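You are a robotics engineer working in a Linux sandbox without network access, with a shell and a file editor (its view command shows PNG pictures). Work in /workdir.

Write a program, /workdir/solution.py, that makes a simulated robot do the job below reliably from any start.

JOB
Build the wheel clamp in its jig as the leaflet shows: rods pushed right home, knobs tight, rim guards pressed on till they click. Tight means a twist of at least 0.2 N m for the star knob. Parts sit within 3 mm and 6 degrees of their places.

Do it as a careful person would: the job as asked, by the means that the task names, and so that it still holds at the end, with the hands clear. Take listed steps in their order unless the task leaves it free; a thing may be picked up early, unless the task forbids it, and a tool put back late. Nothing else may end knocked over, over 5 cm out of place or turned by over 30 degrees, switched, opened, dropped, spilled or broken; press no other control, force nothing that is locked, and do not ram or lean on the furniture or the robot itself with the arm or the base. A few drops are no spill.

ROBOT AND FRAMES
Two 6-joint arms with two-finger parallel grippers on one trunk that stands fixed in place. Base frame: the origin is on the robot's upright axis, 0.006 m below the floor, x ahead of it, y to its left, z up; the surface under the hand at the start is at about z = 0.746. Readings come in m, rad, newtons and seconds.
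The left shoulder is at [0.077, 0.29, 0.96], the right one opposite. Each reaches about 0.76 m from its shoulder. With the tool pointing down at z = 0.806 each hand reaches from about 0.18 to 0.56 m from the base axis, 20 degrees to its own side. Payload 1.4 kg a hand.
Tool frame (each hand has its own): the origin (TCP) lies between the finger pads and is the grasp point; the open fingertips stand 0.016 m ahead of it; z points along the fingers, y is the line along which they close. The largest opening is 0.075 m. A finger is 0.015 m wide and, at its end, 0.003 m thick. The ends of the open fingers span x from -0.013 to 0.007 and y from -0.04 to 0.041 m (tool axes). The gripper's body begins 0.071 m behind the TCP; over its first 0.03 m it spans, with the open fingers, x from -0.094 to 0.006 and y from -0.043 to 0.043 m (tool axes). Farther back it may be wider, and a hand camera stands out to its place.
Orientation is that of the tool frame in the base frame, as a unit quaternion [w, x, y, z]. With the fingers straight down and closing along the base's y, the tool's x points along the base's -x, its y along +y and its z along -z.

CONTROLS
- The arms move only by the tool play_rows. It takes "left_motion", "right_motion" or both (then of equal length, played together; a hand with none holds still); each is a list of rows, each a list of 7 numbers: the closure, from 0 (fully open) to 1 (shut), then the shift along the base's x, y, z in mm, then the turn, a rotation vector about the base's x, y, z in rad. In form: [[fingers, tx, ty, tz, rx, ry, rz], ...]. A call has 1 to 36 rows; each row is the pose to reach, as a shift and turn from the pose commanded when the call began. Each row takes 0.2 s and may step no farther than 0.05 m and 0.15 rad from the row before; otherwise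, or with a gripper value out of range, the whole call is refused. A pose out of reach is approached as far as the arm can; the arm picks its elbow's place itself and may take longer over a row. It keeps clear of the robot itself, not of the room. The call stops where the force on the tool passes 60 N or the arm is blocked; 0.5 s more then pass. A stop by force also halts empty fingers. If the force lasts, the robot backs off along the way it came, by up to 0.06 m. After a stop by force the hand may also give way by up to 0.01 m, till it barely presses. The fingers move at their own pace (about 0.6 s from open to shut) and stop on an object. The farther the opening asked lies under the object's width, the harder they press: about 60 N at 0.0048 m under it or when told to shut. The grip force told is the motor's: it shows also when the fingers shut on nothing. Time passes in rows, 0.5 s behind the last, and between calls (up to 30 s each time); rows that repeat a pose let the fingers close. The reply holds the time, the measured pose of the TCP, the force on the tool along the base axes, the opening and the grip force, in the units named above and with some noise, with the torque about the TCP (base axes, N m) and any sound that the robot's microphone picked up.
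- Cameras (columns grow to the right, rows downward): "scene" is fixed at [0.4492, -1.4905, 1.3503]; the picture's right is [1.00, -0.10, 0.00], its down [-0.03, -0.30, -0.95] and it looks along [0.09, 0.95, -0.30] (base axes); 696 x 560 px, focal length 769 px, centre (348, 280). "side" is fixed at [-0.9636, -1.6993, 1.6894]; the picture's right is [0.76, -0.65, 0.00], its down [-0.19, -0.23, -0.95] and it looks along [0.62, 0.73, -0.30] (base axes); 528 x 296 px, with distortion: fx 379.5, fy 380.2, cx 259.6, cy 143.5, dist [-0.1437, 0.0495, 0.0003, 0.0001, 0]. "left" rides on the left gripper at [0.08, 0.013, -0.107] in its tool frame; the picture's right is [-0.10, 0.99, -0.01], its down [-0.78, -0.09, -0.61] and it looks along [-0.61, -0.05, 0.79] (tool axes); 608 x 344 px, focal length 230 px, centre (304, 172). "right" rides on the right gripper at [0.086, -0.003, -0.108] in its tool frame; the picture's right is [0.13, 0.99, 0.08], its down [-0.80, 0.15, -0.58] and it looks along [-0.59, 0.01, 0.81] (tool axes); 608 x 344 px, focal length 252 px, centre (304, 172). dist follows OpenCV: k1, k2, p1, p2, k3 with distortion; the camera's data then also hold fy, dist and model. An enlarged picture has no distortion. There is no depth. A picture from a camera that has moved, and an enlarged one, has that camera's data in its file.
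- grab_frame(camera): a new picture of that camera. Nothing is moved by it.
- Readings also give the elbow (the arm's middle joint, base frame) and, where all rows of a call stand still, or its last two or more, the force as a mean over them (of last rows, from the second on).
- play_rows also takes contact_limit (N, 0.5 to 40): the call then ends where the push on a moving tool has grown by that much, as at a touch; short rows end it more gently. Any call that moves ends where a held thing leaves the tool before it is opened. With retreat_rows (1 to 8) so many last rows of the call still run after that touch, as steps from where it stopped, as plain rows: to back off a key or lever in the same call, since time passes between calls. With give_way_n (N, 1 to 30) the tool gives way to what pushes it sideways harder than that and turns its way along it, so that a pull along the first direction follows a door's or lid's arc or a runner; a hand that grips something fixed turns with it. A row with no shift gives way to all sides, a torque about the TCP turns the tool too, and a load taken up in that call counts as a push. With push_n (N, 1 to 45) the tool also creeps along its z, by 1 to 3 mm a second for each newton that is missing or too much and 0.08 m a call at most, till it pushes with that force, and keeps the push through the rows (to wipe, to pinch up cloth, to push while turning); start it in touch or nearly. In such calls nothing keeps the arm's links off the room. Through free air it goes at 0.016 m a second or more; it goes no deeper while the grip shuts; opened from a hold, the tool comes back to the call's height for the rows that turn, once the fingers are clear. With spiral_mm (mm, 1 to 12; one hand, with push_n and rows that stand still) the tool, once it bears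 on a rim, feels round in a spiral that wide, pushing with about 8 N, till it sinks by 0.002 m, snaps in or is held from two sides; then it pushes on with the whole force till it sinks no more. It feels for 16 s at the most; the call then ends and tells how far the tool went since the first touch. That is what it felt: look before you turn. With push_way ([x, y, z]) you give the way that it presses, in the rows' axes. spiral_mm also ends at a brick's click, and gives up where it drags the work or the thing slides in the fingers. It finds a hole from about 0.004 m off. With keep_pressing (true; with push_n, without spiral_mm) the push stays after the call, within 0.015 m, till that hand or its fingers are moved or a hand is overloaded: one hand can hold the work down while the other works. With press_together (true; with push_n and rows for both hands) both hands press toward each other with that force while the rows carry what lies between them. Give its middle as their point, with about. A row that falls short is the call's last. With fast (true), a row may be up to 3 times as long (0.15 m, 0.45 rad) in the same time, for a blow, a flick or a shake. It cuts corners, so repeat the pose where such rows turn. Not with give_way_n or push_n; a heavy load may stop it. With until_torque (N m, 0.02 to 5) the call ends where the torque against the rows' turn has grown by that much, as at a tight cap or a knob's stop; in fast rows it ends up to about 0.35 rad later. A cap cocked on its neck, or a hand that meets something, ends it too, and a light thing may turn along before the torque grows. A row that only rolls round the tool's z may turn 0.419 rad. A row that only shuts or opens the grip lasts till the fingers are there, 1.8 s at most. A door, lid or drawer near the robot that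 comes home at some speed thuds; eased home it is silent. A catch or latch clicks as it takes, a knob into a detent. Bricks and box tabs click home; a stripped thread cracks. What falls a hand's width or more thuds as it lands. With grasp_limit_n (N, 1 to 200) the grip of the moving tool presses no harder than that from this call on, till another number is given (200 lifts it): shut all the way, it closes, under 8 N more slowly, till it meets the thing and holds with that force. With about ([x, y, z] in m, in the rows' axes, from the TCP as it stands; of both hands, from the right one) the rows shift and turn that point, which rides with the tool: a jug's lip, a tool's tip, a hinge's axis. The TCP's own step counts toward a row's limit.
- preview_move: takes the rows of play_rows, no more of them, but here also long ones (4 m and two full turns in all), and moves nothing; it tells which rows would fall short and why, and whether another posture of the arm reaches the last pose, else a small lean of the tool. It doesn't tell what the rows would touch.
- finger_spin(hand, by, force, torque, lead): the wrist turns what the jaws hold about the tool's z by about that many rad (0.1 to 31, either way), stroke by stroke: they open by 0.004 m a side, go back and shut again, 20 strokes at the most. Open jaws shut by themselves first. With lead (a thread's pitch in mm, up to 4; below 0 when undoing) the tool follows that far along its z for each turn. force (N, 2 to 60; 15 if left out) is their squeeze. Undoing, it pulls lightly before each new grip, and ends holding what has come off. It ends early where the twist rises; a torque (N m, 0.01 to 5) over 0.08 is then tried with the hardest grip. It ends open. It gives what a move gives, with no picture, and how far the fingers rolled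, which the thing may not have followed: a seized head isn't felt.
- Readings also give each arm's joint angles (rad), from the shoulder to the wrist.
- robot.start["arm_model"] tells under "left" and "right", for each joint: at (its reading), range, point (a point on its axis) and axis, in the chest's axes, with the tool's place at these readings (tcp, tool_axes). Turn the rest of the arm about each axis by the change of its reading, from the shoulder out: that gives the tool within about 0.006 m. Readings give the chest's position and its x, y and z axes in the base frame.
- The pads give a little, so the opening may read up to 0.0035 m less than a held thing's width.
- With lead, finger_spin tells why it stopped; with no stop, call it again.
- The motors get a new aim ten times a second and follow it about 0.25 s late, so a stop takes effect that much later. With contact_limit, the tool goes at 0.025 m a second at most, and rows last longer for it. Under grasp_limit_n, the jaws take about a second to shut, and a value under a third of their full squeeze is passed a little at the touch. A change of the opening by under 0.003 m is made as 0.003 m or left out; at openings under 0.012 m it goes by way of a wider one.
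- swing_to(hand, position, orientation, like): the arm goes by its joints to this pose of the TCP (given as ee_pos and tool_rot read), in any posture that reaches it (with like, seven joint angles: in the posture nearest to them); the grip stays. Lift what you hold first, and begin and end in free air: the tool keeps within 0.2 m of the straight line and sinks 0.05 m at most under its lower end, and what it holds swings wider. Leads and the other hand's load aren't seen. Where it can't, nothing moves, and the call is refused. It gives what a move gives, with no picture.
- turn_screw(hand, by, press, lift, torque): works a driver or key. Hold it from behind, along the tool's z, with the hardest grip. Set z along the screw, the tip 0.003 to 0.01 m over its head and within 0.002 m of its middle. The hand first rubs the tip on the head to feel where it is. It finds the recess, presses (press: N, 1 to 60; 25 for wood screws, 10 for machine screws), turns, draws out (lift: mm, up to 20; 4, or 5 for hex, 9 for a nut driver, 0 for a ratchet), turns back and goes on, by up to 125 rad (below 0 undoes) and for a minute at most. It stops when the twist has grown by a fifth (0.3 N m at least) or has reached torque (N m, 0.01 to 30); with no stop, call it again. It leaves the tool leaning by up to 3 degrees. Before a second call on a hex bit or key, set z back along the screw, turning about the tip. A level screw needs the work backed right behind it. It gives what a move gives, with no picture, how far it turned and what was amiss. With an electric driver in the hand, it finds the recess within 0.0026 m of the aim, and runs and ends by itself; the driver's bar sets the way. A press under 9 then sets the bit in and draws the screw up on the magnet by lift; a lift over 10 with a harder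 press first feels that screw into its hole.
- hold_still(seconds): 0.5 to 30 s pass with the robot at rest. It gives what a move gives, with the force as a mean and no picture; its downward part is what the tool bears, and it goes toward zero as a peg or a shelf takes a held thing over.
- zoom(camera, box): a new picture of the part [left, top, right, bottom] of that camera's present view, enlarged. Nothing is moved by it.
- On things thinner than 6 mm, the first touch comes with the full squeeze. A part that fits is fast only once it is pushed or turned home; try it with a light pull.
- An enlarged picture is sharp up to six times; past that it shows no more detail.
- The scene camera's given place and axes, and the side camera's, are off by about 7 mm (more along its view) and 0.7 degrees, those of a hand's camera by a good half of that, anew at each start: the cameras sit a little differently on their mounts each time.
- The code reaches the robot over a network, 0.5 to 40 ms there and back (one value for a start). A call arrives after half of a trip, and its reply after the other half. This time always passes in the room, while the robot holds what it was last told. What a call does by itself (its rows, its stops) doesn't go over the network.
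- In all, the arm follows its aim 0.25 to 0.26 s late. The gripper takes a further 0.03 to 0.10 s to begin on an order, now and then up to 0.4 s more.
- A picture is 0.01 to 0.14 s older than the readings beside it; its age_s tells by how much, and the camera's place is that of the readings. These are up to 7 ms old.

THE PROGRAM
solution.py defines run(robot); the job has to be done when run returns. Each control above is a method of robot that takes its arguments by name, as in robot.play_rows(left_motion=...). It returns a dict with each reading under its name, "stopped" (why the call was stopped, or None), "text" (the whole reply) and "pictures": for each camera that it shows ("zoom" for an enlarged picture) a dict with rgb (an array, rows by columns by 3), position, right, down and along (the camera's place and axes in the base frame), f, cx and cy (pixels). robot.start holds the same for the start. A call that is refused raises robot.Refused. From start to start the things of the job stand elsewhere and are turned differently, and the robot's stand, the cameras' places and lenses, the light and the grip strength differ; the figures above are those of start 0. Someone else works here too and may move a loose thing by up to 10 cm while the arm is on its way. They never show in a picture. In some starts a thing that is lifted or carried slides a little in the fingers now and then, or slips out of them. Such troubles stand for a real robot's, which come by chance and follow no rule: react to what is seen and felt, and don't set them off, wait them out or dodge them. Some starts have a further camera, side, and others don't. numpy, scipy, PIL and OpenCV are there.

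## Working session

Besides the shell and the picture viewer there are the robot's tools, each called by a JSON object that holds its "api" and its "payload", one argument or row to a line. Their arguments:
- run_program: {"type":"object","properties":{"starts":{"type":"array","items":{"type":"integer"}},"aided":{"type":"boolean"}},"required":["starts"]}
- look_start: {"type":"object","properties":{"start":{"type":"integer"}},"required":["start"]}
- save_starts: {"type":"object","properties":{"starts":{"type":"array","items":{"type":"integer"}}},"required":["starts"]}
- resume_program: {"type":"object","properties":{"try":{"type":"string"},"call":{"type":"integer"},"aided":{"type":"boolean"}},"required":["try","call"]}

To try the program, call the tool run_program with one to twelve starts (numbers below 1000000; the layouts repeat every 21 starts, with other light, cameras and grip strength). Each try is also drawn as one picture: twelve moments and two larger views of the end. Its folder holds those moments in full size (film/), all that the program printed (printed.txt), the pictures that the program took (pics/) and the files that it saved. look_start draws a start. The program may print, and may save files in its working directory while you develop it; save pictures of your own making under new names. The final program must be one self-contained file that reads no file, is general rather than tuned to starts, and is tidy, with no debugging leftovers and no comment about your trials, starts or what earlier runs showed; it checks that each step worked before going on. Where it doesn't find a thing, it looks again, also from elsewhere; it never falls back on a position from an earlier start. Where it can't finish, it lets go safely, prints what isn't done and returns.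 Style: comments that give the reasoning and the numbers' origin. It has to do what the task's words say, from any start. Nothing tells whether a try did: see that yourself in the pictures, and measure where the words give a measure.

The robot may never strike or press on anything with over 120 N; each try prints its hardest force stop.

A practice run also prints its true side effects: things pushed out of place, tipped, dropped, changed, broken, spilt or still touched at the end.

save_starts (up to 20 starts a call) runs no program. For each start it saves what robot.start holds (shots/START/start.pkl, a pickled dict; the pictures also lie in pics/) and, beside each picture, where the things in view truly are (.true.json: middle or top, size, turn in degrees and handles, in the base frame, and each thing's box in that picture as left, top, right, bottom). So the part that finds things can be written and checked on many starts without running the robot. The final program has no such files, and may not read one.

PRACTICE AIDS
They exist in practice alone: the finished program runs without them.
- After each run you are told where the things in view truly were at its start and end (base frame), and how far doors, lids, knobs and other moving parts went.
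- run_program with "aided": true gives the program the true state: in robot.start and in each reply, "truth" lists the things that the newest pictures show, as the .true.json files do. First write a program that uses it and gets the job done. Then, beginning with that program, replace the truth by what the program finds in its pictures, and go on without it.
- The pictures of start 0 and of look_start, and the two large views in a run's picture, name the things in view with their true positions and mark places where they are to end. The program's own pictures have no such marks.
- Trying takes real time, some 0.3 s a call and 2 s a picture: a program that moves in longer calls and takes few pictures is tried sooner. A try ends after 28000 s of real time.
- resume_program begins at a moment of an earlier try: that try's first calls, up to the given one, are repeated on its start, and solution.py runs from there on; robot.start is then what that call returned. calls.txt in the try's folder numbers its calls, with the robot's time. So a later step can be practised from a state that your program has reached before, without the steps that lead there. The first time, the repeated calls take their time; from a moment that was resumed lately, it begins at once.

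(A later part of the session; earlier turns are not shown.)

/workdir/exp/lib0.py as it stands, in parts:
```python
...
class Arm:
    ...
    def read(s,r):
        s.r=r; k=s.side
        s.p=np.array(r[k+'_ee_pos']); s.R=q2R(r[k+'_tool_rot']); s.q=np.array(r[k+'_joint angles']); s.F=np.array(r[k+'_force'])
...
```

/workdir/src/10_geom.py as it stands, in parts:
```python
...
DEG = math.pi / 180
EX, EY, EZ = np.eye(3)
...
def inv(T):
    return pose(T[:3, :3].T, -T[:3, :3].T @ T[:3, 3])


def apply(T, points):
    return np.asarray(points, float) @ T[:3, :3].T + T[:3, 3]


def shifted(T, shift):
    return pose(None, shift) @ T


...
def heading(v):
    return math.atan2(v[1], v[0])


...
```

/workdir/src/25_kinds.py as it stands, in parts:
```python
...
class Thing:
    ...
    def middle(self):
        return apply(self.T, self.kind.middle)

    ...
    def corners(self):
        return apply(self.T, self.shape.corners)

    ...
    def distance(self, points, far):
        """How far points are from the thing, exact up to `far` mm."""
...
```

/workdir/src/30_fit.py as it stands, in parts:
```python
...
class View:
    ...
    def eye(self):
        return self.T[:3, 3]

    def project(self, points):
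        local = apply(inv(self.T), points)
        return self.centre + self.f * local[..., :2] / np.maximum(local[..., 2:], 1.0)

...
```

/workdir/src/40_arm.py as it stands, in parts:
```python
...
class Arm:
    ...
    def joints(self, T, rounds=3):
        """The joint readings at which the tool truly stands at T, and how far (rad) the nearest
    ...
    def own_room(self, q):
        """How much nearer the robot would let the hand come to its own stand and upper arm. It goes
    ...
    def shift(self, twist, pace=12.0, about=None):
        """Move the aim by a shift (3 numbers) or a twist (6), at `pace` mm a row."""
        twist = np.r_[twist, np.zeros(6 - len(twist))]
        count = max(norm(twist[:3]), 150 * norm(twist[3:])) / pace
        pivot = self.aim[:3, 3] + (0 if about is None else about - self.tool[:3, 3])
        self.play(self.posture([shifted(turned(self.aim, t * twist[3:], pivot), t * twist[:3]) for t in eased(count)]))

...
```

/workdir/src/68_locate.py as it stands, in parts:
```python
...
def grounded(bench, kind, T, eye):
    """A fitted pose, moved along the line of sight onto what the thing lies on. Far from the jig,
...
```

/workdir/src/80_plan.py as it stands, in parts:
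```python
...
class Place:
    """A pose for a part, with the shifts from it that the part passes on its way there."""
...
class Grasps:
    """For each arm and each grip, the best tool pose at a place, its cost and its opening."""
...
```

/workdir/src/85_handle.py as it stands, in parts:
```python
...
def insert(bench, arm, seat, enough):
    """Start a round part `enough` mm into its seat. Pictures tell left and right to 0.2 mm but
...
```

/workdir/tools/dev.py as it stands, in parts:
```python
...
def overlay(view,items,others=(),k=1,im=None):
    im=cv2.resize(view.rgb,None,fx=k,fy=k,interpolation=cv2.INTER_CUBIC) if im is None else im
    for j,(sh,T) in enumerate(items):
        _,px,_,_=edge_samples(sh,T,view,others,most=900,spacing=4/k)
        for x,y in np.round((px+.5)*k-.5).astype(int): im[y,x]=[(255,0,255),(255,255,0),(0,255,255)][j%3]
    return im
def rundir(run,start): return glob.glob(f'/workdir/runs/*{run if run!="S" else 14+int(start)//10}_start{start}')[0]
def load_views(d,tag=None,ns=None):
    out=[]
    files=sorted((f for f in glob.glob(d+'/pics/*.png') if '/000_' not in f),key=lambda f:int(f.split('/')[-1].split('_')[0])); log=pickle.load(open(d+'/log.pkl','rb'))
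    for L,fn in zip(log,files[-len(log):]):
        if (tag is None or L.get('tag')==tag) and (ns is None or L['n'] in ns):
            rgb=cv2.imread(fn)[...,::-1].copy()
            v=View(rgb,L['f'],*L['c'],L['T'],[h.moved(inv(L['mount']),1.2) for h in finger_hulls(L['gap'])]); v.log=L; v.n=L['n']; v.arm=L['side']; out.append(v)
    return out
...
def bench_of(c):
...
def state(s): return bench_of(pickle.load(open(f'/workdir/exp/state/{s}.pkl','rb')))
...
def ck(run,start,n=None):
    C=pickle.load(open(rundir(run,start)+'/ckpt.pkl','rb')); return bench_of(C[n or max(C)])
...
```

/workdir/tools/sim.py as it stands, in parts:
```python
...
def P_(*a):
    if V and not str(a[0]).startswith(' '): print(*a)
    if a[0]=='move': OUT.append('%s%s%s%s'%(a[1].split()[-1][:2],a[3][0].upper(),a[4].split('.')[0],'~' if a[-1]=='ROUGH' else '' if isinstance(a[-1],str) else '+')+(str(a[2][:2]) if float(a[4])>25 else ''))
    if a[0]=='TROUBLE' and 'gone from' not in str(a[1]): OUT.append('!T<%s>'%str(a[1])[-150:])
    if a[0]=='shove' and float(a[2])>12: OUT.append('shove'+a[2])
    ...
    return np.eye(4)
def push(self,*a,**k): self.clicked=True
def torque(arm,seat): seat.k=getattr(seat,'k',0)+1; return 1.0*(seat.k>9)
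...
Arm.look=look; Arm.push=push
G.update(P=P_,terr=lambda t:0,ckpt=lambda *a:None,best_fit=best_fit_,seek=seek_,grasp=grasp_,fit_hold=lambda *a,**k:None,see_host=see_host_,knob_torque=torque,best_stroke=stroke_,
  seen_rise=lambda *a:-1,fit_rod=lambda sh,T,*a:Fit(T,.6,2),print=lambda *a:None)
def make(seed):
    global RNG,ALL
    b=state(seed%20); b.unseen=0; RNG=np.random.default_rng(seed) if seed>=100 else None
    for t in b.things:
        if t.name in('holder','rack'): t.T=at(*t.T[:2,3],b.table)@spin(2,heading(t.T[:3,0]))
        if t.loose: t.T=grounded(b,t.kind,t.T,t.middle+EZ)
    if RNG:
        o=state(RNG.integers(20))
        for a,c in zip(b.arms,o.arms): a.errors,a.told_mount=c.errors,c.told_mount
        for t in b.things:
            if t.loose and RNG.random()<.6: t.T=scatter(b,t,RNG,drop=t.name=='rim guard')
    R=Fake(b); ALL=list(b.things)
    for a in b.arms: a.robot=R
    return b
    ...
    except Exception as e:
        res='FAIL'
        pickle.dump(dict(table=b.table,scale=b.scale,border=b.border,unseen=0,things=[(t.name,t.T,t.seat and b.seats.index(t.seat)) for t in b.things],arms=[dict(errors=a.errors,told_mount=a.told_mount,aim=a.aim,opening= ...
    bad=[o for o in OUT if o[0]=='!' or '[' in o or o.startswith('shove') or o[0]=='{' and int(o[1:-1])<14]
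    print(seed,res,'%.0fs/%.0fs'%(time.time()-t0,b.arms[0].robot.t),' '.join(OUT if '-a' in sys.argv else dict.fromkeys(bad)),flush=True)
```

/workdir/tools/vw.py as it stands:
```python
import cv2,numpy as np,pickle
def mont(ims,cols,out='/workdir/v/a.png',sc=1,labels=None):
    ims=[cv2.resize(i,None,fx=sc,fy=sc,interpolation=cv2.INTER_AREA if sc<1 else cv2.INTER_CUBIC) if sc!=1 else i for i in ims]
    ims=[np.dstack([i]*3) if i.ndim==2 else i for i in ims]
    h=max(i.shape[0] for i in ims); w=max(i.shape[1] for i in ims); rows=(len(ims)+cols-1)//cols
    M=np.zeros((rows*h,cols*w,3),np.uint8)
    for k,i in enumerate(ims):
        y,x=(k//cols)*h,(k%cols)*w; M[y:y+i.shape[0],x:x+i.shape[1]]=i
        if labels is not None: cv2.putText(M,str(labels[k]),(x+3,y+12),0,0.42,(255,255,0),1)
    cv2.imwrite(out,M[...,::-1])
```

```bash
cd /workdir && cat src/68_locate.py src/70_survey.py; cat tools/ed.py tools/build.py
```

```text
SHELVES = {'jig': PLATE_TOP, 'holder': 7.4, 'rack': 12.7}  # what else a part may lie on, and how high


def levelled(kind, T):
    """A fitted pose, set flat on a face if it is within 5 degrees of that."""
    up = kind.rests[np.argmin(np.abs(kind.rests[:, 2, 2] - T[2, 2])), 2, :3]
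    if abs(up[2]) < 0.9:
        twins = spin(2, [heading(T[2]) - heading(up)]) if kind.round else kind.twins
        T = max(T @ twins, key=lambda twin: twin[2, :3] @ up)
    return turned(T, arc(T[:3, :3] @ up, EZ), apply(T, kind.middle)) if angle(T[2, :3], up) < 5 * DEG else T


def shelves_under(bench, points, within):
    """For each point, the height of the table or of a shelf that is `within` mm of being under it."""
    heights = np.full(len(points), bench.table)
    for other in bench.things:
        if other.name in SHELVES:
            top = bench.table + SHELVES[other.name] * bench.scale
            heights[other.distance(points * [1, 1, 0] + (top - 2) * EZ, 10) < within] = top
    return heights


def grounded(bench, kind, T, eye):
    """A fitted pose, moved along the line of sight onto what the thing lies on. Far from the jig,
    where the arms were measured, a camera's height is off by up to 4 mm."""
    middle = apply(T, kind.middle)
    if kind.name == 'guide rod':
        # Pictures give its height only to some 8 mm, but it lies as low as its supports allow.
        level, along = unit(T[:3, 2] * [1, 1, 0]), np.linspace(*kind.shape.bounds[:, 2], 61)
        slopes = np.linspace(-0.1, 0.1, 101)
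        lows = (shelves_under(bench, middle + along[:, None] * level, -1) - slopes[:, None] * along).max(1)
        rises, most = lows.min(keepdims=True) + kind.shape.bounds[1, 0] - middle[2], 11
        resting = turned(T, arc(T[:3, 2], unit(level + slopes[lows.argmin()] * EZ)), middle)
    else:
        levels = np.r_[bench.table, shelves_under(bench, kind.balls(T)[:, :3], 1)]
        rises, most, resting = levels - apply(T, kind.shape.corners)[:, 2].min(), 6, T
    rise, sight = rises[np.abs(rises).argmin()], unit(eye - middle)
    if abs(rise) > most and rises[0] < 0:
        return T
    return shifted(resting, rise * (sight / sight[2] if sight[2] > 0.6 else EZ))


def right_way_round(bench, T, view):
    """The end bracket's outline is the same both ways round. On one long side it has steel caps,
    which are far brighter than the black face, and on the other bores, which are darker."""
    def brightness(points):
        points = [(side * x, face * HALF_WIDTH['end bracket'], BORE_Z + z) for x, z, _ in points for side in (-1, 1)]
        pixels = view.project(apply(T, np.array(points) * bench.scale))
        x, y = np.clip(np.round(pixels), 0, view.size - 1).astype(int).T
        return view.rgb[y, x].mean() + 8

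    face = np.sign((view.eye - T[:3, 3]) @ T[:3, 1])
    return (brightness(circle(3) + BORE_X * EX) > 1.25 * brightness(circle(3) + 12 * EX)) == (face > 0)


def best_fit(bench, thing, views, reach, fresh=False):
    """The best fit of a thing within `reach` mm of where it is believed to be. With `fresh`, its
    height is not known well, and a small one may also lie on another face."""
    kind, middle, view = thing.kind, thing.middle, views[0]
    others = bench.hulls(thing, middle)
    prior = spread((0.6 * reach, 0.6 * reach, 6 if fresh else 2.5), np.array([1.5, 1.5, 15]) * DEG)
    if kind.name == 'guide rod':
        fits = [fit_rod(kind.shape, thing.T, views, prior, reach, others)]
    else:
        sight = unit(middle - view.eye)
        poses = [shifted(turned(thing.T, turn * reach * DEG * EZ, middle), depth * reach * sight)
                 for depth in (-0.8, -0.4, 0, 0.4, 0.8) for turn in (-0.4, 0, 0.4)]
        for rest in kind.rests if fresh and kind.name not in POCKET_Y else ():
            rest = at(*-apply(rest, kind.middle)[:2]) @ rest
            headings = spin(2, np.arange(0, kind.period(rest), 12 * DEG))
            poses += list(at(*middle[:2], thing.corners[:, 2].min()) @ headings @ rest)
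        starts = sorted((found for T in poses for found in slide(kind.shape, T, view, reach, 2, others, 2)), key=rating)
        fits = [refine(kind.shape, refine(kind.shape, T, views, prior, others, 2).T, views, prior, others, 2, T)
                for T in [thing.T] + [T for _, T in starts[-9:]]]
    fit = max(fits, key=lambda fit: fit.score)
    fit.T = levelled(kind, fit.T)
    for view in views: view.log['fits'].append((thing.name, fit.T))  #D
    P('  locate', thing.name, '%.2f' % fit.score, fit.count, tw(twist_to(thing.T, fit.T)), 'dz %.1f' % (fit.T - grounded(bench, kind, fit.T, view.eye))[2, 3], terr(Thing(kind, fit.T)))  #D
    return fit


def locate(bench, thing, views, reach, fresh=False):
    """Measure the pose of a thing; False if it is not there."""
    fit = best_fit(bench, thing, views, reach, fresh)
    if fit.score > FOUND:
        thing.T = grounded(bench, thing.kind, fit.T, views[0].eye) if fresh else fit.T
    return fit.score > FOUND


# Survey postures: distance of the tool from the arm's base, its lean, and the arm's turns
# outwards (degrees). Together they show each spot within reach in two pictures or more.
SURVEY = ((200, -8, (35, 0, -35)), (300, -5, (-55, -20, 15, 50)), (420, 5, (28, 3, -22, -47)),
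          (490, 12, (-25, 10)))
# What is on the bench. Large things come first, so that bits of them are not taken for small ones.
STOCK = {'leaflet': 1, 'holder': 1, 'sliding bracket': 1, 'head carriage': 1, 'rack': 1,
         'guide rod': 2, 'end bracket': 1, 'rim guard': 4, 'clamp claw': 4, 'star knob': 2}


def survey(bench, offset=0):
    views = []
    for arm in bench.arms:
        bench.park(bench.other(arm))
        for reach, lean, headings in SURVEY:
            for turn in np.sign(arm.base[1, 3]) * np.add(headings, offset) * DEG:
                tools = np.array([arm.base @ spin(2, turn) @ at(r) @ facing(0, (lean + more) * DEG)
                                  for r in range(reach, reach - 200, -25) for more in (0, 8)])
                tools[:, 2, 3] = bench.table + 170
                good = (arm.joints(tools)[1] > 0.05) & (bench.leeway(arm, tools) > 20)
                if good.any():
                    bench.travel(arm, tools[good][0])
                    views.append(arm.look())
    return views


def likeness(sights, used):
    """A cost for lines of sight that are within 40 degrees of those used before."""
    return sum(6 * np.maximum(0.7 - np.linalg.norm(sights - sight, axis=1), 0) for sight in used)


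def look_round(bench, points, count):
    """Pictures of a patch of the bench, from sides as unlike as can be."""
    views, middle = [], points.mean(0)
    for _ in range(count):
        used = [unit(view.eye - middle) for view in views]
        arm = bench.face(None, middle[None] + 40 * EZ, lambda sights: likeness(sights, used) - 2 * sights[:, 2])
        views.append(arm.look(points, 30))
    return views


def side_view(bench, rod, arms, ends, used):
    """A picture of one half of a rod, from the side: it is too long to be seen well all at once."""
    def dislike(sights):
        return 4 * np.abs(sights @ rod.T[:3, 2]) + 6 * np.abs(sights[:, 2] - 0.65) + 2 * likeness(sights, used)

    halves = {end: apply(rod.T, np.linspace(0, end * (rod.shape.bounds[1, 2] + 25), 12)[:, None] * EZ) for end in ends}
    end = min(ends, key=lambda end: min(bench.vantage(arm, rod, halves[end][5:], dislike)[0] for arm in arms or bench.arms))
    view = bench.face(rod, halves[end][5:], dislike, arms).look(halves[end], 35)
    view.end = end
    return view


def inspect_rod(bench, rod, arms=None, views=()):
    """Measure a rod's pose from two sides, till two sightings of its ends agree, or one agrees
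    with what was believed. False if it is not there."""
    views, ends = list(views), (-1, 1)
    for _ in range(4):
        views.append(side_view(bench, rod, arms, ends, [-view.T[:3, 2] for view in views]))
        ends = [-views[-1].end]
        if len(views) > 1:
            fit = max((best_fit(bench, rod, [view, views[-1]], 16, fresh=True) for view in views[:-1]),
                      key=lambda fit: (fit.score > FOUND, fit.count, fit.score))
            if fit.score > FOUND:
                slid = abs((fit.T - rod.T)[:3, 3] @ rod.T[:3, 2])
                rod.T = grounded(bench, rod.kind, fit.T, views[0].eye)
                if fit.count > (slid > 12):
                    return True
    return False


def inspect(bench, thing):
    """Look at a supposed part from one side after another, till a picture bears out the pose
    that those before it gave. False if it is not there."""
    if thing.name == 'guide rod':
        return inspect_rod(bench, thing)
    used = []
    for _ in range(3):
        # The end bracket's way round shows on its long sides.
        liked = 4 * thing.T[:3, 1] if thing.name == 'end bracket' else EZ
        arm = bench.face(thing, thing.marks, lambda sights: likeness(sights, used) - np.abs(sights @ liked))
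        view = arm.look(thing.corners, 18)
        used.append(unit(view.eye - thing.middle))
        fit = best_fit(bench, thing, [view], 18, fresh=True)
        if fit.score < FOUND / 2:
            break
        change = apply(fit.T, thing.kind.middle) - thing.middle
        thing.T = grounded(bench, thing.kind, fit.T, view.eye)
        if fit.score > FOUND and norm(change[:2]) < 12 and abs(change[2]) < 6:
            if thing.name == 'end bracket' and not right_way_round(bench, thing.T, view):
                thing.T = thing.T @ spin(2, math.pi)
            return True
    return False


def register(bench, candidates, tries):
    """Add the first of some candidates to the bench that proves to be there."""
    for thing in itertools.islice(candidates, tries):
        if thing.name in SHELVES:
            thing.T = at(*thing.T[:2, 3], bench.table) @ spin(2, heading(thing.T[:3, 0]))
        with contextlib.suppress(Trouble):
            if not thing.loose or inspect(bench, thing) and not any(clash(thing, other) for other in bench.things):
                bench.things.append(thing)
                return True
    return False


def seek(bench, kind, near=None):
    """Find one more part of a kind, however it lies: round the place `near`, then all over."""
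    bench.unseen = UNSEEN
    for attempt in range(near is None, 3):
        if attempt == 0:
            views = look_round(bench, circle(150) + [*near[:2], bench.table], 3)
        else:
            # A black part on a black plate shows only in enlarged pictures.
            views, near = survey(bench, 8 * (-1) ** attempt), None
            for plate in bench.things:
                if plate.name in ('jig', 'holder', 'rack'):
                    views += look_round(bench, plate.corners, 2)
        if register(bench, Search(bench, views).find(kind, kind.rests, near), 4):
            bench.unseen = 0
            return
    raise Trouble(f'a {kind.name} was not found')


def restock(bench):
    for name, count in STOCK.items():
        while bench.kinds[name].part and sum(thing.name == name for thing in bench.things) < count:
            seek(bench, bench.kinds[name])
    bench.unseen = 0


def take_stock(bench):
    search = Search(bench, survey(bench))
    bench.border = search.mat_border()
    bench.things = [thing for thing in bench.things if thing.name not in STOCK]
    for name, count in STOCK.items():
        # Claws and knobs are laid out upright as a rule; fallen ones are sought if some are missing.
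        kind = bench.kinds[name]
        candidates = search.find(kind, kind.rests if name == 'rim guard' else kind.rests[:1])
        for _ in range(count):
            register(bench, candidates, 2)
    restock(bench)
def sub(p,a,b,n=1):
    import glob
    p=glob.glob('/workdir/src/%s*'%p)[0] if '/' not in p else p
    s=open(p).read(); assert a in s,(p,a); open(p,'w').write(s.replace(a,b) if n==0 else s.replace(a,b,n))
def func(p,name,new):
    """replace top-level def/class or method `name`"""
    import glob,re
    p=glob.glob('/workdir/src/%s*'%p)[0] if '/' not in p else p
    L=open(p).read().split('\n'); i=[k for k,l in enumerate(L) if re.match(r'\s*(def|class) %s\b'%name,l)]; assert len(i)==1,(p,name,i); i=i[0]
    ind=len(L[i])-len(L[i].lstrip()); j=i+1
    while j<len(L) and (not L[j].strip() or len(L[j])-len(L[j].lstrip())>ind): j+=1
    if new:
        while not L[j-1].strip(): j-=1
    open(p,'w').write('\n'.join(L[:i]+(new.strip('\n').split('\n') if new else [])+L[j:]))
#!/usr/bin/env python3
# build.py [dev file ...] [S | RUN:START:CALL]: concatenates src/*.py (+ dev hooks, + state blob) into solution.py
import sys,glob,pickle,zlib,base64
s=''.join(open(f).read() for f in sorted(glob.glob('/workdir/src/*.py')))
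for f in sys.argv[1:]:
    if f.endswith('.py'): s+='\n\n'+open(f).read(); continue
    if f=='S': st=[pickle.load(open(g,'rb')) for g in glob.glob('/workdir/exp/state/*.pkl')]
    else:
        r,k,n=f.split(':'); st=[pickle.load(open(glob.glob(f'/workdir/runs/*{r}_start{k}/ckpt.pkl')[0],'rb'))[int(n)]]
    s+='\nBLOB=%r\n'%base64.b64encode(zlib.compress(pickle.dumps(st))).decode()
open('/workdir/solution.py','w').write(s); compile(s,'solution.py','exec'); print(s.count('\n'),'lines')
```

```bash
cd /workdir && python3 - <<'E'
s=open('tools/sim.py').read()
s=s.replace("G.update(P=P_,","G.update(traceback=traceback,P=P_,")
s=s.replace("        res='FAIL'\n","        res='FAIL'\n        if not isinstance(e,Trouble): traceback.print_exc()\n")
open('tools/sim.py','w').write(s)
E
export OMP_NUM_THREADS=1; timeout 500 python3 tools/sim.py -a 8 2>&1 | tail -30
```

```text
  File "/workdir/src/95_run.py", line 67, in persist
    return step(bench, *arguments)
  File "/workdir/src/95_run.py", line 54, in build_in
    arm = bring(bench, seat)
  File "/workdir/src/85_handle.py", line 197, in bring
    if not make_room(bench, move) and perform(bench, move):
           ~~~~~~~~~^^^^^^^^^^^^^
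  File "/workdir/src/85_handle.py", line 189, in make_room
    perform(bench, plan(bench, [blocker], waiting=move), move)
    ~~~~~~~^^^^^^^^^^^^^^^^^^^^^^^^^^^^^^^^^^^^^^^^^^^^^^^^^^^
  File "/workdir/src/85_handle.py", line 173, in perform
    P('move', move.thing.name, move.thing.middle.round(), arm.side, '%.1f' % move.cost, '%.0f' % (angle(move.pick[:3, 2], -EZ) / DEG), *(('%.0f' % (angle(move.put[:3, 2], -EZ) / DEG), 'to', getattr(move.place, 'label', move.place.T[:3, 3].round())) if move.place else ['ROUGH']))  #D
    ~^^^^^^^^^^^^^^^^^^^^^^^^^^^^^^^^^^^^^^^^^^^^^^^^^^^^^^^^^^^^^^^^^^^^^^^^^^^^^^^^^^^^^^^^^^^^^^^^^^^^^^^^^^^^^^^^^^^^^^^^^^^^^^^^^^^^^^^^^^^^^^^^^^^^^^^^^^^^^^^^^^^^^^^^^^^^^^^^^^^^^^^^^^^^^^^^^^^^^^^^^^^^^^^^^^^^^^^^^^^^^^^^^^^^^^^^^^^^^^^^^^^^^^^^^^^^^^^^^^^^^^^^^^^^^^^^^^
  File "/workdir/tools/sim.py", line 33, in P_
    if a[0]=='move': OUT.append('%s%s%s%s'%(a[1].split()[-1][:2],a[3][0].upper(),a[4].split('.')[0],'~' if a[-1]=='ROUGH' else '' if isinstance(a[-1],str) else '+')+(str(a[2][:2]) if float(a[4])>25 else ''))
                                                                                                           ^^^^^^^^^^^^^^
ValueError: The truth value of an array with more than one element is ambiguous. Use a.any() or a.all()
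8 FAIL 9s/165s !T<                               ^^^^^^^^^^^^^^
ValueError: The truth value of an array with more than one element is ambiguous. Use a.any() or a.all()
> !T<                               ^^^^^^^^^^^^^^
ValueError: The truth value of an array with more than one element is ambiguous. Use a.any() or a.all()
> !T<                               ^^^^^^^^^^^^^^
ValueError: The truth value of an array with more than one element is ambiguous. Use a.any() or a.all()
> | brL11 | caL3 | brL4 | roR3 | !T<                               ^^^^^^^^^^^^^^
ValueError: The truth value of an array with more than one element is ambiguous. Use a.any() or a.all()
> !T<                               ^^^^^^^^^^^^^^
ValueError: The truth value of an array with more than one element is ambiguous. Use a.any() or a.all()
> !T<                               ^^^^^^^^^^^^^^
ValueError: The truth value of an array with more than one element is ambiguous. Use a.any() or a.all()
>
```

```bash
cd /workdir && python3 - <<'E'
s=open('tools/sim.py').read()
s=s.replace("'~' if a[-1]=='ROUGH' else '' if isinstance(a[-1],str) else '+'","'+' if not isinstance(a[-1],str) else '~' if a[-1]=='ROUGH' else ''")
open('tools/sim.py','w').write(s)
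E
export OMP_NUM_THREADS=1; (timeout 560 python3 tools/sim.py -a 0 2 4 6 8 10 12 14 16 18 > /tmp/s0.txt 2>&1 &) ; timeout 560 python3 tools/sim.py -a 1 3 5 7 9 11 13 15 17 19 > /tmp/s1.txt 2>&1; cat /tmp/s0.txt /tmp/s1.txt | cut -c1-900
```

```text
0 FAIL 7s/478s | brL4 | caL4 | brL6 | roR4 | roR3 | knR6 !T<the star knob of the head carriage does not go on> knL4 !T<the star knob of the head carriage does not go on> knL4 !T<the star knob of the head carriage does not go on>
2 FAIL 16s/587s guL12+ clL3+ guR10+ | brL14~ brL5 | caL4 | brL4 | clR3+ roR4 | roR4 | knR6 !T<the star knob of the head carriage does not go on> knL6 !T<the star knob of the head carriage does not go on> knL4 !T<the star knob of the head carriage does not go on>
4 FAIL 10s/502s | brL3 | caL4 | brL9 | clR5+ roR3 | clR3+ roR3 | knR5 !T<the star knob of the head carriage does not go on> knR5 !T<the star knob of the head carriage does not go on> knR5 !T<the star knob of the head carriage does not go on>
6 FAIL 11s/607s knR7~ !hit star knob -2@fetch_early>drag>let_go>shift knR7~ !hit star knob -0@fetch_early>grasp>settle>shift !hit star knob -1@fetch_early>drag>let_go>shift knR7~ !hit star knob -2@fetch_early>drag>let_go>shift knR7~ !hit star knob -0@fetch_early>grasp>settle>shift !hit star knob -1@fetch_early>drag>let_go>shift knR7~ !hit star knob -2@fetch_early>drag>let_go>shift knR7~ !hit star knob -0@fetch_early>grasp>settle>shift !hit star knob -1@fetch_early>drag>let_go>shift | brL4 | caL5 | brL12~ brL8 | roR5 | roR5 | knR9+ knL5 !T<the star knob of the head carriage does not go on> knL5 !T<the star knob of the head carriage does not go on> knL5 !T<the star knob of the head carriage does not go on>
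8 FAIL 11s/518s knR5+ | brL11 | caL3 | brL4 | roR3 | clR3+ roR3 | knL3 !T<the star knob of the head carriage does not go on> knL3 !T<the star knob of the head carriage does not go on> knL3 !T<the star knob of the head carriage does not go on>
10 FAIL 12s/587s guR3223~[ 179. -276.] !hidden rim guard 0.15@fetch_early>grasp>locate guR3223~[ 179. -276.] guR3223~[ 179. -276.] | brL3 | caL3 | brL5 !host hidden 0.2@set_bracket>offer | clR3+ roR6 | clR3+ roR4 | knR4 !T<the star knob of the head carriage does not go on> knL3 !T<the star knob of the head carriage does not go on> knL3 !T<the star knob of the head carriage does not go on>
12 FAIL 12s/532s | brL3 | caL5 | brL4 !host hidden 0.2@set_bracket>offer | clR3+ clR3+ roR7 | clR4+ roR3 | knR4 !T<the star knob of the head carriage does not go on> knL3 !T<the star knob of the head carriage does not go on> knL3 !T<the star knob of the head carriage does not go on>
14 FAIL 12s/550s | brL3 | caL3 | brL6 | clR4+ roR3 | roL11+ clR3+ roR3 | knR4 !T<the star knob of the head carriage does not go on> knR3 !T<the star knob of the head carriage does not go on> knR3 !T<the star knob of the head carriage does not go on>
16 FAIL 17s/610s guR1~ guR3~ knR10+ | brL6 | caL5 | brL10 | clR5+ roR3 clR3+ knR3+ | roR3 | knR3 !T<the star knob of the head carriage does not go on> knR3 !T<the star knob of the head carriage does not go on> knR3 !T<the star knob of the head carriage does not go on>
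Traceback (most recent call last):
  File "/workdir/tools/sim.py", line 95, in <module>
    with contextlib.suppress(Trouble): persist(8,fetch_early,b,[])
                                       ~~~~~~~^^^^^^^^^^^^^^^^^^^^
  File "/workdir/src/95_run.py", line 67, in persist
    return step(bench, *arguments)
  File "/workdir/src/95_run.py", line 40, in fetch_early
    find_lost(bench)
    ~~~~~~~~~^^^^^^^
  File "/workdir/src/95_run.py", line 35, in find_lost
    restock(bench)
    ~~~~~~~^^^^^^^
  File "/workdir/src/70_survey.py", line 130, in restock
    seek(bench, bench.kinds[name])
    ~~~~^^^^^^^^^^^^^^^^^^^^^^^^^^
  File "/workdir/tools/sim.py", line 47, in seek_
    t=next(t for t in ALL if t not in b.things and t.name==kind.name); b.unseen=UNSEEN
StopIteration
18 FAIL 0s/0s !T< File "/workdir/tools/sim.py", line 47, in seek_
    t=next(t for t in ALL if t not in b.things and t.name==kind.name); b.unseen=UNSEEN
StopIteration
> !T< File "/workdir/tools/sim.py", line 47, in seek_
    t=next(t for t in ALL if t not in b.things and t.name==kind.name); b.unseen=UNSEEN
StopIteration
> !T< File "/workdir/tools/sim.py", line 47, in seek_
    t=next(t for t in ALL if t not in b.things and t.name==kind.name); b.unseen=UNSEEN
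StopIteration
> !T< File "/workdir/tools/sim.py", line 47, in seek_
    t=next(t for t in ALL if t not in b.things and t.name==kind.name); b.unseen=UNSEEN
StopIteration
> !T< File "/workdir/tools/sim.py", line 47, in seek_
    t=next(t for t in ALL if t not in b.things and t.name==kind.name); b.unseen=UNSEEN
StopIteration
> !T< File "/workdir/tools/sim.py", line 47, in seek_
    t=next(t for t in ALL if t not in b.things and t.name==kind.name); b.unseen=UNSEEN
StopIteration
> !T< File "/workdir/tools/sim.py", line 47, in seek_
    t=next(t for t in ALL if t not in b.things and t.name==kind.name); b.unseen=UNSEEN
StopIteration
> !T< File "/workdir/tools/sim.py", line 47, in seek_
    t=next(t for t in ALL if t not in b.things and t.name==kind.name); b.unseen=UNSEEN
StopIteration
>
1 FAIL 10s/591s knR5~ | brL9+ brL4 | caL4 | brL9 | roR4 | clR3+ clR3+ roR4 | knR9+ knL5 !T<the star knob of the head carriage does not go on> knL4 !T<the star knob of the head carriage does not go on> knL4 !T<the star knob of the head carriage does not go on>
3 FAIL 15s/666s knR8+ | brL9+ brL5 | caL4 | brL6 | roL16+ clR3+ roR3 | roL0~ roL8+ clR3+ clR3+ roR4 | knL3 !T<the star knob of the head carriage does not go on> knL3 !T<the star knob of the head carriage does not go on> knL3 !T<the star knob of the head carriage does not go on>
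5 FAIL 9s/513s | brL10+ brL4 | caL3 | brL5 | clR4+ roR4 | roR5 | knL5 !T<the star knob of the head carriage does not go on> knL3 !T<the star knob of the head carriage does not go on> knL3 !T<the star knob of the head carriage does not go on>
7 FAIL 12s/578s clR4+ clR4+ clR4+ | brL3 | caL4 | brL8+ brR5 | roR3 clR4+ | clR3+ roR3 | knR4 !T<the star knob of the head carriage does not go on> knR4 !T<the star knob of the head carriage does not go on> knR4 !T<the star knob of the head carriage does not go on>
9 FAIL 10s/531s | brL7+ brL3 | caL4 | brL2~ brL8 | roR3 | clR3+ roR3 | knR5 !T<the star knob of the head carriage does not go on> knR4 !T<the star knob of the head carriage does not go on> knR4 !T<the star knob of the head carriage does not go on>
11 FAIL 10s/542s | brL4~ brL4 | caL7 | brL13+ brR6 | roR5 | clR3+ roR3 | knR5 !T<the star knob of the head carriage does not go on> knR4 !T<the star knob of the head carriage does not go on> knR4 !T<the star knob of the head carriage does not go on>
13 FAIL 13s/546s guR3~ | brL7 | caL3 | brL4 | roR4 | roR6~ !hit guide rod -4@drag>set_gap !hit guide rod -5@drag>lower>shift clR3+ roR3 | knR4 !T<the star knob of the head carriage does not go on> knL3 !T<the star knob of the head carriage does not go on> knL3 !T<the star knob of the head carriage does not go on>
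15 FAIL 11s/596s clR8+ | brL7+ brL3 | caL5 | brL3~ brL9+ brR5 | roR4 | clR3+ roR3 | knR5 !T<the star knob of the head carriage does not go on> knR4 !T<the star knob of the head carriage does not go on> knR4 !T<the star knob of the head carriage does not go on>
17 FAIL 15s/620s knR5+ !hidden star knob 0.37@fetch_early>grasp>locate | brL7+ brL3 | caL4 | brL7 | roR3 | roR0~ clR3+ roR3 clR3+ | knR4 !T<the star knob of the head carriage does not go on> knR3 !T<the star knob of the head carriage does not go on> knR3 !T<the star knob of the head carriage does not go on>
19 FAIL 14s/570s guR5~ | brL4 | caL5 | brL8+ brR4 | clR4+ roR3 | clR3+ roR3 | knR4 !T<the star knob of the head carriage does not go on> knR3 !T<the star knob of the head carriage does not go on> knR3 !T<the star knob of the head carriage does not go on>
```

```bash
cd /workdir && python3 - <<'E'
s=open('tools/sim.py').read()
s=s.replace("def push(self,*a,**k): self.clicked=True","def push(self,T,force,*a,**k):\n    self.clicked=True\n    if force[2]==-5: self.shift(-1.5*EZ)")
s=s.replace("b=state(seed%20);","b=state(seed%20 if seed%20!=18 else 8);")
open('tools/sim.py','w').write(s)
E
export OMP_NUM_THREADS=1; (timeout 560 python3 tools/sim.py 0 2 4 6 8 10 12 14 16 > /tmp/s0.txt 2>&1 &) ; timeout 560 python3 tools/sim.py 1 3 5 7 9 11 13 15 17 19 > /tmp/s1.txt 2>&1; cat /tmp/s0.txt /tmp/s1.txt | cut -c1-700
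```

```text
0 ok 48s/742s 
2 ok 18s/765s 
4 FAIL 10s/570s !T<a clamp claw lies where no grip serves>
6 ok 51s/941s !hit star knob -2@fetch_early>drag>let_go>shift !hit star knob -0@fetch_early>grasp>settle>shift !hit star knob -1@fetch_early>drag>let_go>shift knR2358~[755. -69.] !hit guide rod -1@grasp>settle>shift !hit guide rod -1@drag>set_gap !hit guide rod -1@drag>shift
8 ok 84s/777s 
10 FAIL 116s/847s guR3223~[ 179. -276.] !hidden rim guard 0.15@fetch_early>grasp>locate !host hidden 0.2@set_bracket>offer guR3220~[ 179. -276.] !hidden rim guard 0.18@grasp>locate
12 ok 55s/782s !host hidden 0.2@set_bracket>offer !hidden rim guard 0.00@grasp>locate
14 ok 51s/811s 
16 ok 50s/779s 
1 ok 20s/870s 
3 ok 23s/892s 
5 ok 19s/750s 
7 ok 51s/784s clR2224[ 630. -140.] !hit clamp claw -0@grasp>settle>shift !hit clamp claw -0@grasp>set_gap
9 ok 47s/783s 
11 ok 76s/770s !hit rack -1@put_down>lower>shift
13 ok 95s/745s !hit guide rod -4@drag>set_gap !hit guide rod -5@drag>lower>shift
15 ok 48s/857s 
17 ok 50s/822s !hidden star knob 0.37@fetch_early>grasp>locate
19 ok 72s/799s 
```

```bash
cd /workdir && cat tools/top.py | head -40; cat > /tmp/a.py <<'E'
import sys; sys.path.insert(0,'/workdir/tools')
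from dev import *
b=bench_of(pickle.load(open('/tmp/fail4.pkl','rb')))
print(b.jig.T[:3,3],heading(b.jig.T[:3,0])/DEG,b.scale)
for t in b.things: print(t.name,t.middle.round(),t.seat and t.seat.label)
s=[s for s in b.seats if not s.done][0]; print(s.label,s.T[:3,3])
for t in b.things:
    if t.loose and t.name=='clamp claw': print(Grasps(b,t,Place(t.T)).costs.round()); g=Grasps(b,t,s)
print(g.costs.round())
for a in b.arms: print(a.errors[:6]/DEG,a.errors[12:18])
E
python3 /tmp/a.py
```

```text
from dev import *
def top(b,hands=(),box=(250,900,-450,450),k=0.9):
    im=np.full((int((box[1]-box[0])*k),int((box[3]-box[2])*k),3),255,np.uint8)
    px=lambda p:np.c_[(box[3]-p[:,1])*k,(box[1]-p[:,0])*k].astype(np.int32)
    for t in b.things:
        for lo,hi in t.shape.boxes:
            c=apply(t.T,np.array(list(itertools.product(*zip(lo,hi))))); cv2.polylines(im,[cv2.convexHull(px(c))],True,(200,0,0) if t.loose else (0,0,0),1)
    for T,balls in hands:
        c=apply(T,balls[:,:3])
        for p,r,bb in zip(px(c),balls[:,3],balls):
            cl=b.clearance(T[None],bb[None],[t for t in b.things if not t.loose],False)[0]
            cv2.circle(im,tuple(map(int,p)),int(r*k),(255,0,0) if cl<3 else (255,150,0) if cl<14 else (0,150,255),1)
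    return im
[526.84  22.15 749.08] 5.597925810630253 1.0468351459166838
jig [527.  22. 769.] None
stand [  0.   0. 775.] None
leaflet [815.  11. 873.] None
holder [ 399. -364.  764.] None
sliding bracket [ 539. -105.  805.] sliding bracket
head carriage [527.  22. 805.] head carriage
rack [359.   1. 758.] None
guide rod [568.   6. 798.] far guide rod
guide rod [490.  -2. 798.] near guide rod
end bracket [514. 151. 797.] end bracket
rim guard [ 367. -212.  758.] None
rim guard [ 327. -317.  758.] None
rim guard [ 380. -334.  766.] None
rim guard [ 675. -294.  758.] None
clamp claw [438. 142. 826.] near claw of the end bracket
clamp claw [615. -97. 826.] far claw of the sliding bracket
clamp claw [591. 157. 826.] far claw of the end bracket
star knob [527.  22. 828.] star knob of the head carriage
star knob [ 539. -105.  828.] star knob of the sliding bracket
clamp claw [502.  87. 789.] None
near claw of the sliding bracket [ 463.12 -112.17  794.03]
[[  inf   inf   inf   inf   inf   inf   inf   inf   inf   inf   inf   inf   inf   inf   inf   inf   inf   inf   12. 1162.   inf   inf   inf   inf   inf   inf   inf
    inf   inf   inf   inf   inf   inf   inf   inf   inf   inf   inf   inf   inf]
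 [  inf   inf   inf   inf   inf   inf   inf    1.    1. 1034. 1242.   inf   inf   inf   inf   inf   inf   inf   12. 1162.   inf   inf   inf   inf   inf   inf   inf
    inf   inf   inf   inf   inf   inf   inf   inf   inf   inf   inf   inf   inf]]
[[ 1.  1.  0.  0.  0.  0.  0.  0.  0.  0.  0.  1.  1.  2.  2.  3.  5.  6.  6.  8.  9. 12. inf inf inf inf inf 19. 11.  6.  4. 19. inf inf inf inf inf inf inf inf]
 [ 3.  3. inf inf inf inf inf inf inf inf inf  2.  1.  2.  2.  3.  5.  6.  6.  8.  9. 12. inf inf inf inf inf inf 13.  8.  6. 19. inf inf inf inf inf inf inf inf]]
[ 0.52 -0.13  0.22 -1.22  2.27 -2.47] [-6.54  4.89  4.13 -0.   -0.    0.01]
[-0.31  0.3   0.42  2.23 -3.18 -0.58] [ 7.93 -5.77  4.67 -0.   -0.01 -0.  ]
```

```bash
cd /workdir && export OMP_NUM_THREADS=1; (timeout 560 python3 tools/sim.py -v 7 > /tmp/s0.txt 2>&1 &) ; timeout 560 python3 tools/sim.py -v 6 > /tmp/s1.txt 2>&1; sleep 5; grep -h -v "^seated\|^tight\|^rod short\|^push" /tmp/s0.txt /tmp/s1.txt | cut -c1-150
```

```text
move clamp claw [ 625. -153.  763.] right 4.2 30 30 to [ 630. -140.  731.]
move clamp claw [ 630. -140.  763.] right 4.2 30 30 to [ 630. -140.  731.]
move clamp claw [ 630. -140.  763.] right 4.2 30 30 to [ 630. -140.  731.]
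move end bracket [584. 301. 746.] left 3.8 15 15 to end bracket
move head carriage [272. 253. 753.] left 4.4 20 20 to head carriage
move sliding bracket [413. 309. 753.] left 8.4 0 0 to [390. 170. 731.]
move sliding bracket [390. 170. 753.] right 5.1 25 25 to sliding bracket
move guide rod [298. -55. 751.] right 3.6 0 0 to far guide rod
short 1.0
shove right 2.8 [ 0.14  0.35 -0.93] [-0.12  0.93  0.34] <dev.Thing object at 0x7f7e215b3350>
move clamp claw [ 515. -405.  763.] right 4.1 5 5 to [290. 110. 731.]
shove right 2.8 [ 0.14  0.35 -0.93] [-0.12  0.93  0.34] None
move clamp claw [ 480. -471.  763.] right 3.6 0 0 to [ 310. -220.  731.]
move guide rod [370. -94. 738.] right 3.4 0 0 to near guide rod
short 1.0
shove right 2.4 [ 0.12  0.51 -0.85] [-0.14  0.86  0.49] None
move star knob [ 600. -297.  746.] right 4.2 20 20 to star knob of the head carriage
move star knob [ 545. -243.  746.] right 6.0 58 ROUGH
DRAG [ 28.28 -28.28   0.  ]
move star knob [ 573. -271.  746.] right 3.9 20 20 to star knob of the sliding bracket
move clamp claw [290. 110. 763.] left 4.2 20 20 to far claw of the end bracket
move clamp claw [ 310. -220.  763.] right 4.2 20 20 to far claw of the sliding bracket
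move clamp claw [ 253. -194.  763.] left 4.0 15 15 to near claw of the end bracket
move clamp claw [ 630. -140.  763.] right 2224.5 30 30 to near claw of the sliding bracket
!hit clamp claw -0@grasp>settle>shift
!hit clamp claw -0@grasp>set_gap
move rim guard [ 336. -480.  750.] right 8.6 40 40 to rim guard on the far claw of the end bracket
move rim guard [ 417. -555.  740.] right 7.7 50 40 to rim guard on the far claw of the sliding bracket
move rim guard [ 311. -284.  748.] right 9.1 41 50 to rim guard on the near claw of the end bracket
move rim guard [ 262. -278.  740.] right 11.9 5 5 to [ 309. -219.  740.]
move rim guard [ 310. -230.  740.] right 8.7 40 50 to rim guard on the near claw of the sliding bracket
7 ok 41s/784s clR2224[ 630. -140.] !hit clamp claw -0@grasp>settle>shift !hit clamp claw -0@grasp>set_gap
move star knob [755. -69. 754.] right 7.0 58 ROUGH
DRAG [-15.31  36.96   0.  ]
!hit star knob -2@fetch_early>drag>let_go>shift
move star knob [740. -32. 754.] right 7.0 58 ROUGH
!hit star knob -0@fetch_early>grasp>settle>shift
DRAG [ 15.31 -36.96   0.  ]
!hit star knob -1@fetch_early>drag>let_go>shift
move star knob [755. -69. 754.] right 7.0 58 ROUGH
DRAG [-15.31  36.96   0.  ]
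!hit star knob -2@fetch_early>drag>let_go>shift
move star knob [740. -32. 754.] right 7.0 58 ROUGH
!hit star knob -0@fetch_early>grasp>settle>shift
DRAG [ 15.31 -36.96   0.  ]
!hit star knob -1@fetch_early>drag>let_go>shift
move star knob [755. -69. 754.] right 7.0 58 ROUGH
DRAG [-15.31  36.96   0.  ]
!hit star knob -2@fetch_early>drag>let_go>shift
move star knob [740. -32. 754.] right 7.0 58 ROUGH
!hit star knob -0@fetch_early>grasp>settle>shift
DRAG [ 15.31 -36.96   0.  ]
!hit star knob -1@fetch_early>drag>let_go>shift
move end bracket [541. 393. 755.] left 4.4 25 25 to end bracket
move head carriage [416. 374. 762.] left 5.2 30 30 to head carriage
move sliding bracket [732. 434. 762.] left 12.0 55 ROUGH
move sliding bracket [570. 420. 762.] left 8.8 45 45 to sliding bracket
move guide rod [383.  68. 747.] right 5.2 10 31 to far guide rod
short 0.0
shove right 2.7 [ 0.25  0.65 -0.72] [ 0.23 -0.76 -0.6 ] None
move guide rod [507.  71. 747.] right 5.9 22 22 to near guide rod
short 0.0
shove right 2.3 [ 0.12  0.64 -0.75] [ 0.12 -0.76 -0.63] None
move star knob [ 636. -156.  754.] right 9.8 30 30 to [430. -80. 740.]
move star knob [430. -80. 754.] left 5.6 30 30 to star knob of the head carriage
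move star knob [755. -69. 754.] right 2358.2 64 ROUGH
!hit guide rod -1@grasp>settle>shift
DRAG [-28.28 -28.28   0.  ]
!hit guide rod -1@drag>set_gap
!hit guide rod -1@drag>shift
move star knob [727. -97. 754.] right 12.1 53 53 to star knob of the sliding bracket
move clamp claw [ 440. -185.  779.] left 7.4 40 40 to far claw of the end bracket
move clamp claw [ 712. -315.  771.] right 12.0 55 55 to far claw of the sliding bracket
move clamp claw [ 550. -313.  771.] right 7.6 0 0 to [420. -70. 740.]
move clamp claw [420. -70. 771.] left 4.0 15 15 to near claw of the end bracket
move clamp claw [ 771. -239.  771.] right 12.9 58 58 to [ 580. -110.  740.]
move clamp claw [ 580. -110.  771.] right 4.3 25 25 to near claw of the sliding bracket
move rim guard [ 382. -225.  749.] right 17.5 5 5 to [420. -81. 749.]
move rim guard [420. -70. 749.] left 14.0 40 30 to [420. -70. 740.]
move rim guard [420. -70. 751.] left 8.4 40 40 to rim guard on the far claw of the end bracket
move rim guard [ 429. -474.  749.] right 18.6 25 65 to rim guard on the far claw of the sliding bracket
move rim guard [ 425. -306.  757.] right 10.4 40 30 to [420. -70. 740.]
move rim guard [420. -70. 751.] left 4.3 15 15 to rim guard on the near claw of the end bracket
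move rim guard [ 388. -278.  749.] right 8.3 45 45 to rim guard on the near claw of the sliding bracket
6 ok 43s/941s !hit star knob -2@fetch_early>drag>let_go>shift !hit star knob -0@fetch_early>grasp>settle>shift !hit star knob -1@fetch_early>drag>let_
```

```bash
cd /workdir && cat > /tmp/a.py <<'E'
import sys; sys.path.insert(0,'/workdir/tools')
from dev import *
b=state(10); b.unseen=0
t=min((t for t in b.things if t.name=='rim guard'),key=lambda t:t.middle[0]); t.T=grounded(b,t.kind,t.T,t.middle+EZ)
print(t.middle,t.T[:3,2],b.table)
for o in b.things:
    if o is not t and o.distance(t.middle[None],100)[0]<100: print(o.name,o.middle,o.distance(t.middle[None],100))
for gr in (t.kind.grips,t.kind.rough):
    g=Grasps(b,t,Place(t.T),gr)
    for a in (0,1):
        for k in np.argsort(g.costs[a])[:3]:
            T=g.tools[a,k]; arm=b.arms[a]; q,s=arm.joints(T)
            if g.costs[a,k]<np.inf: print(a,k,g.costs[a,k].round(),T[:3,3],T[:3,2],T[:3,1],q,arm.own_room(q),arm.own_room(arm.joints(shifted(T,40*EZ))[0]))
for s in range(20):
    b=state(s); print(s,[(t.name[-5:],t.middle[:2].round()) for t in b.things if t.loose and t.corners[:,0].min()<235])
E
python3 /tmp/a.py; ls runs | grep 036; ls runs/*036_start10/pics | head -3; ls shots/10/pics
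```

```text
[ 179.08 -276.22  755.71] [-0.92  0.38  0.  ] 738.9514445231596
stand [  0.   0. 775.] [19.08]
holder [ 252.3  -332.15  753.82] [33.11]
rim guard [ 244.11 -239.57  757.61] [62.81]
0 121 3223.0 [ 183.49 -272.62  767.38] [-0.3  -0.29 -0.91] [ 0.11  0.94 -0.33] [0.29 0.46 2.42 0.65 0.17 0.45] 2.2084995647123833 2.269158013385578
0 122 3233.0 [ 182.44 -270.7   766.23] [-0.19 -0.46 -0.87] [ 0.08  0.87 -0.48] [0.46 0.47 2.44 0.65 0.32 0.62] 2.1971418965181897 2.306644771120432
0 120 3255.0 [ 183.51 -276.8   768.25] [-0.34  0.04 -0.94] [ 0.13  0.99 -0.  ] [ 0.04  0.44  2.45  0.61 -0.07  0.13] 1.9117469166224055 1.9430508532294084
1 169 3889.0 [ 184.2  -270.17  765.99] [-0.36 -0.47 -0.81] [-0.17  0.88 -0.43] [-1.16  1.33  0.75  0.7   0.52 -1.33] -3.237632252497292 -3.2274709924918454
0 []
1 []
2 []
3 []
4 []
5 []
6 []
7 [('riage', array([272., 253.]))]
8 [('guard', array([ 238., -260.])), (' claw', array([ 243., -401.]))]
9 []
10 [('guard', array([ 233., -175.])), ('guard', array([ 179., -276.])), ('guard', array([ 214., -449.]))]
11 []
12 [('riage', array([240., 305.]))]
13 [('e rod', array([219.,  58.])), ('guard', array([ 238., -361.]))]
14 [('e rod', array([238.,  -1.])), ('guard', array([ 239., -261.]))]
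15 []
16 []
17 [('guard', array([ 237., -359.]))]
18 []
19 [('guard', array([ 238., -478.]))]
036_start10
036_start11
036_start12
036_start13
036_start14
036_start18
036_start8
036_start9
000_left.json
000_left.png
000_right.json
000_left.json
000_left.png
000_left.true.json
000_right.json
000_right.png
000_right.true.json
000_scene.json
000_scene.png
000_scene.true.json
000_side.json
000_side.png
000_side.true.json
```

```bash
cd /workdir && cat > /tmp/a.py <<'E'
import sys; sys.path.insert(0,'/workdir/tools')
from dev import *
b=ck('036',10); d=rundir('036',10)
V=load_views(d); p=np.array([[179,-276,756.]])
out=[]
for v in V:
    z=apply(inv(v.T),p)[0,2]
    px=v.project(p)[0]
    if z>0 and (px>20).all() and (px<v.size-20).all(): out.append((v.f/z,v))
out.sort(key=rating); print([(round(a,1),v.n) for a,v in out])
S=[v for a,v in out[-4:]]
mont([overlay(v,[(b.kinds['stand'].shape,np.eye(4))]) for v in S],2,labels=[v.n for v in S],sc=1)
E
python3 /tmp/a.py; python3 - <<'E'
import json
for t in json.load(open('/workdir/shots/10/pics/000_scene.true.json')):
    if 'guard' in t['name'] or 'hold' in t['name']: print(t)
E
```

```text
[(np.float64(0.5), 336), (np.float64(0.5), 214), (np.float64(0.5), 397), (np.float64(0.5), 275), (np.float64(0.6), 338), (np.float64(0.6), 399), (np.float64(0.6), 277), (np.float64(0.6), 216), (np.float64(0.6), 78), (np.float64(0.6), 80), (np.float64(0.7), 352), (np.float64(0.7), 413), (np.float64(0.7), 291), (np.float64(0.7), 230), (np.float64(0.7), 218), (np.float64(0.7), 340), (np.float64(0.7), 401), (np.float64(0.7), 279), (np.float64(0.7), 94), (np.float64(1.1), 49), (np.float64(1.1), 185), (np.float64(1.1), 307), (np.float64(1.1), 246), (np.float64(1.1), 368), (np.float64(5.5), 123)]Traceback (most recent call last):
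  File "<stdin>", line 3, in <module>
TypeError: string indices must be integers, not 'str'
```

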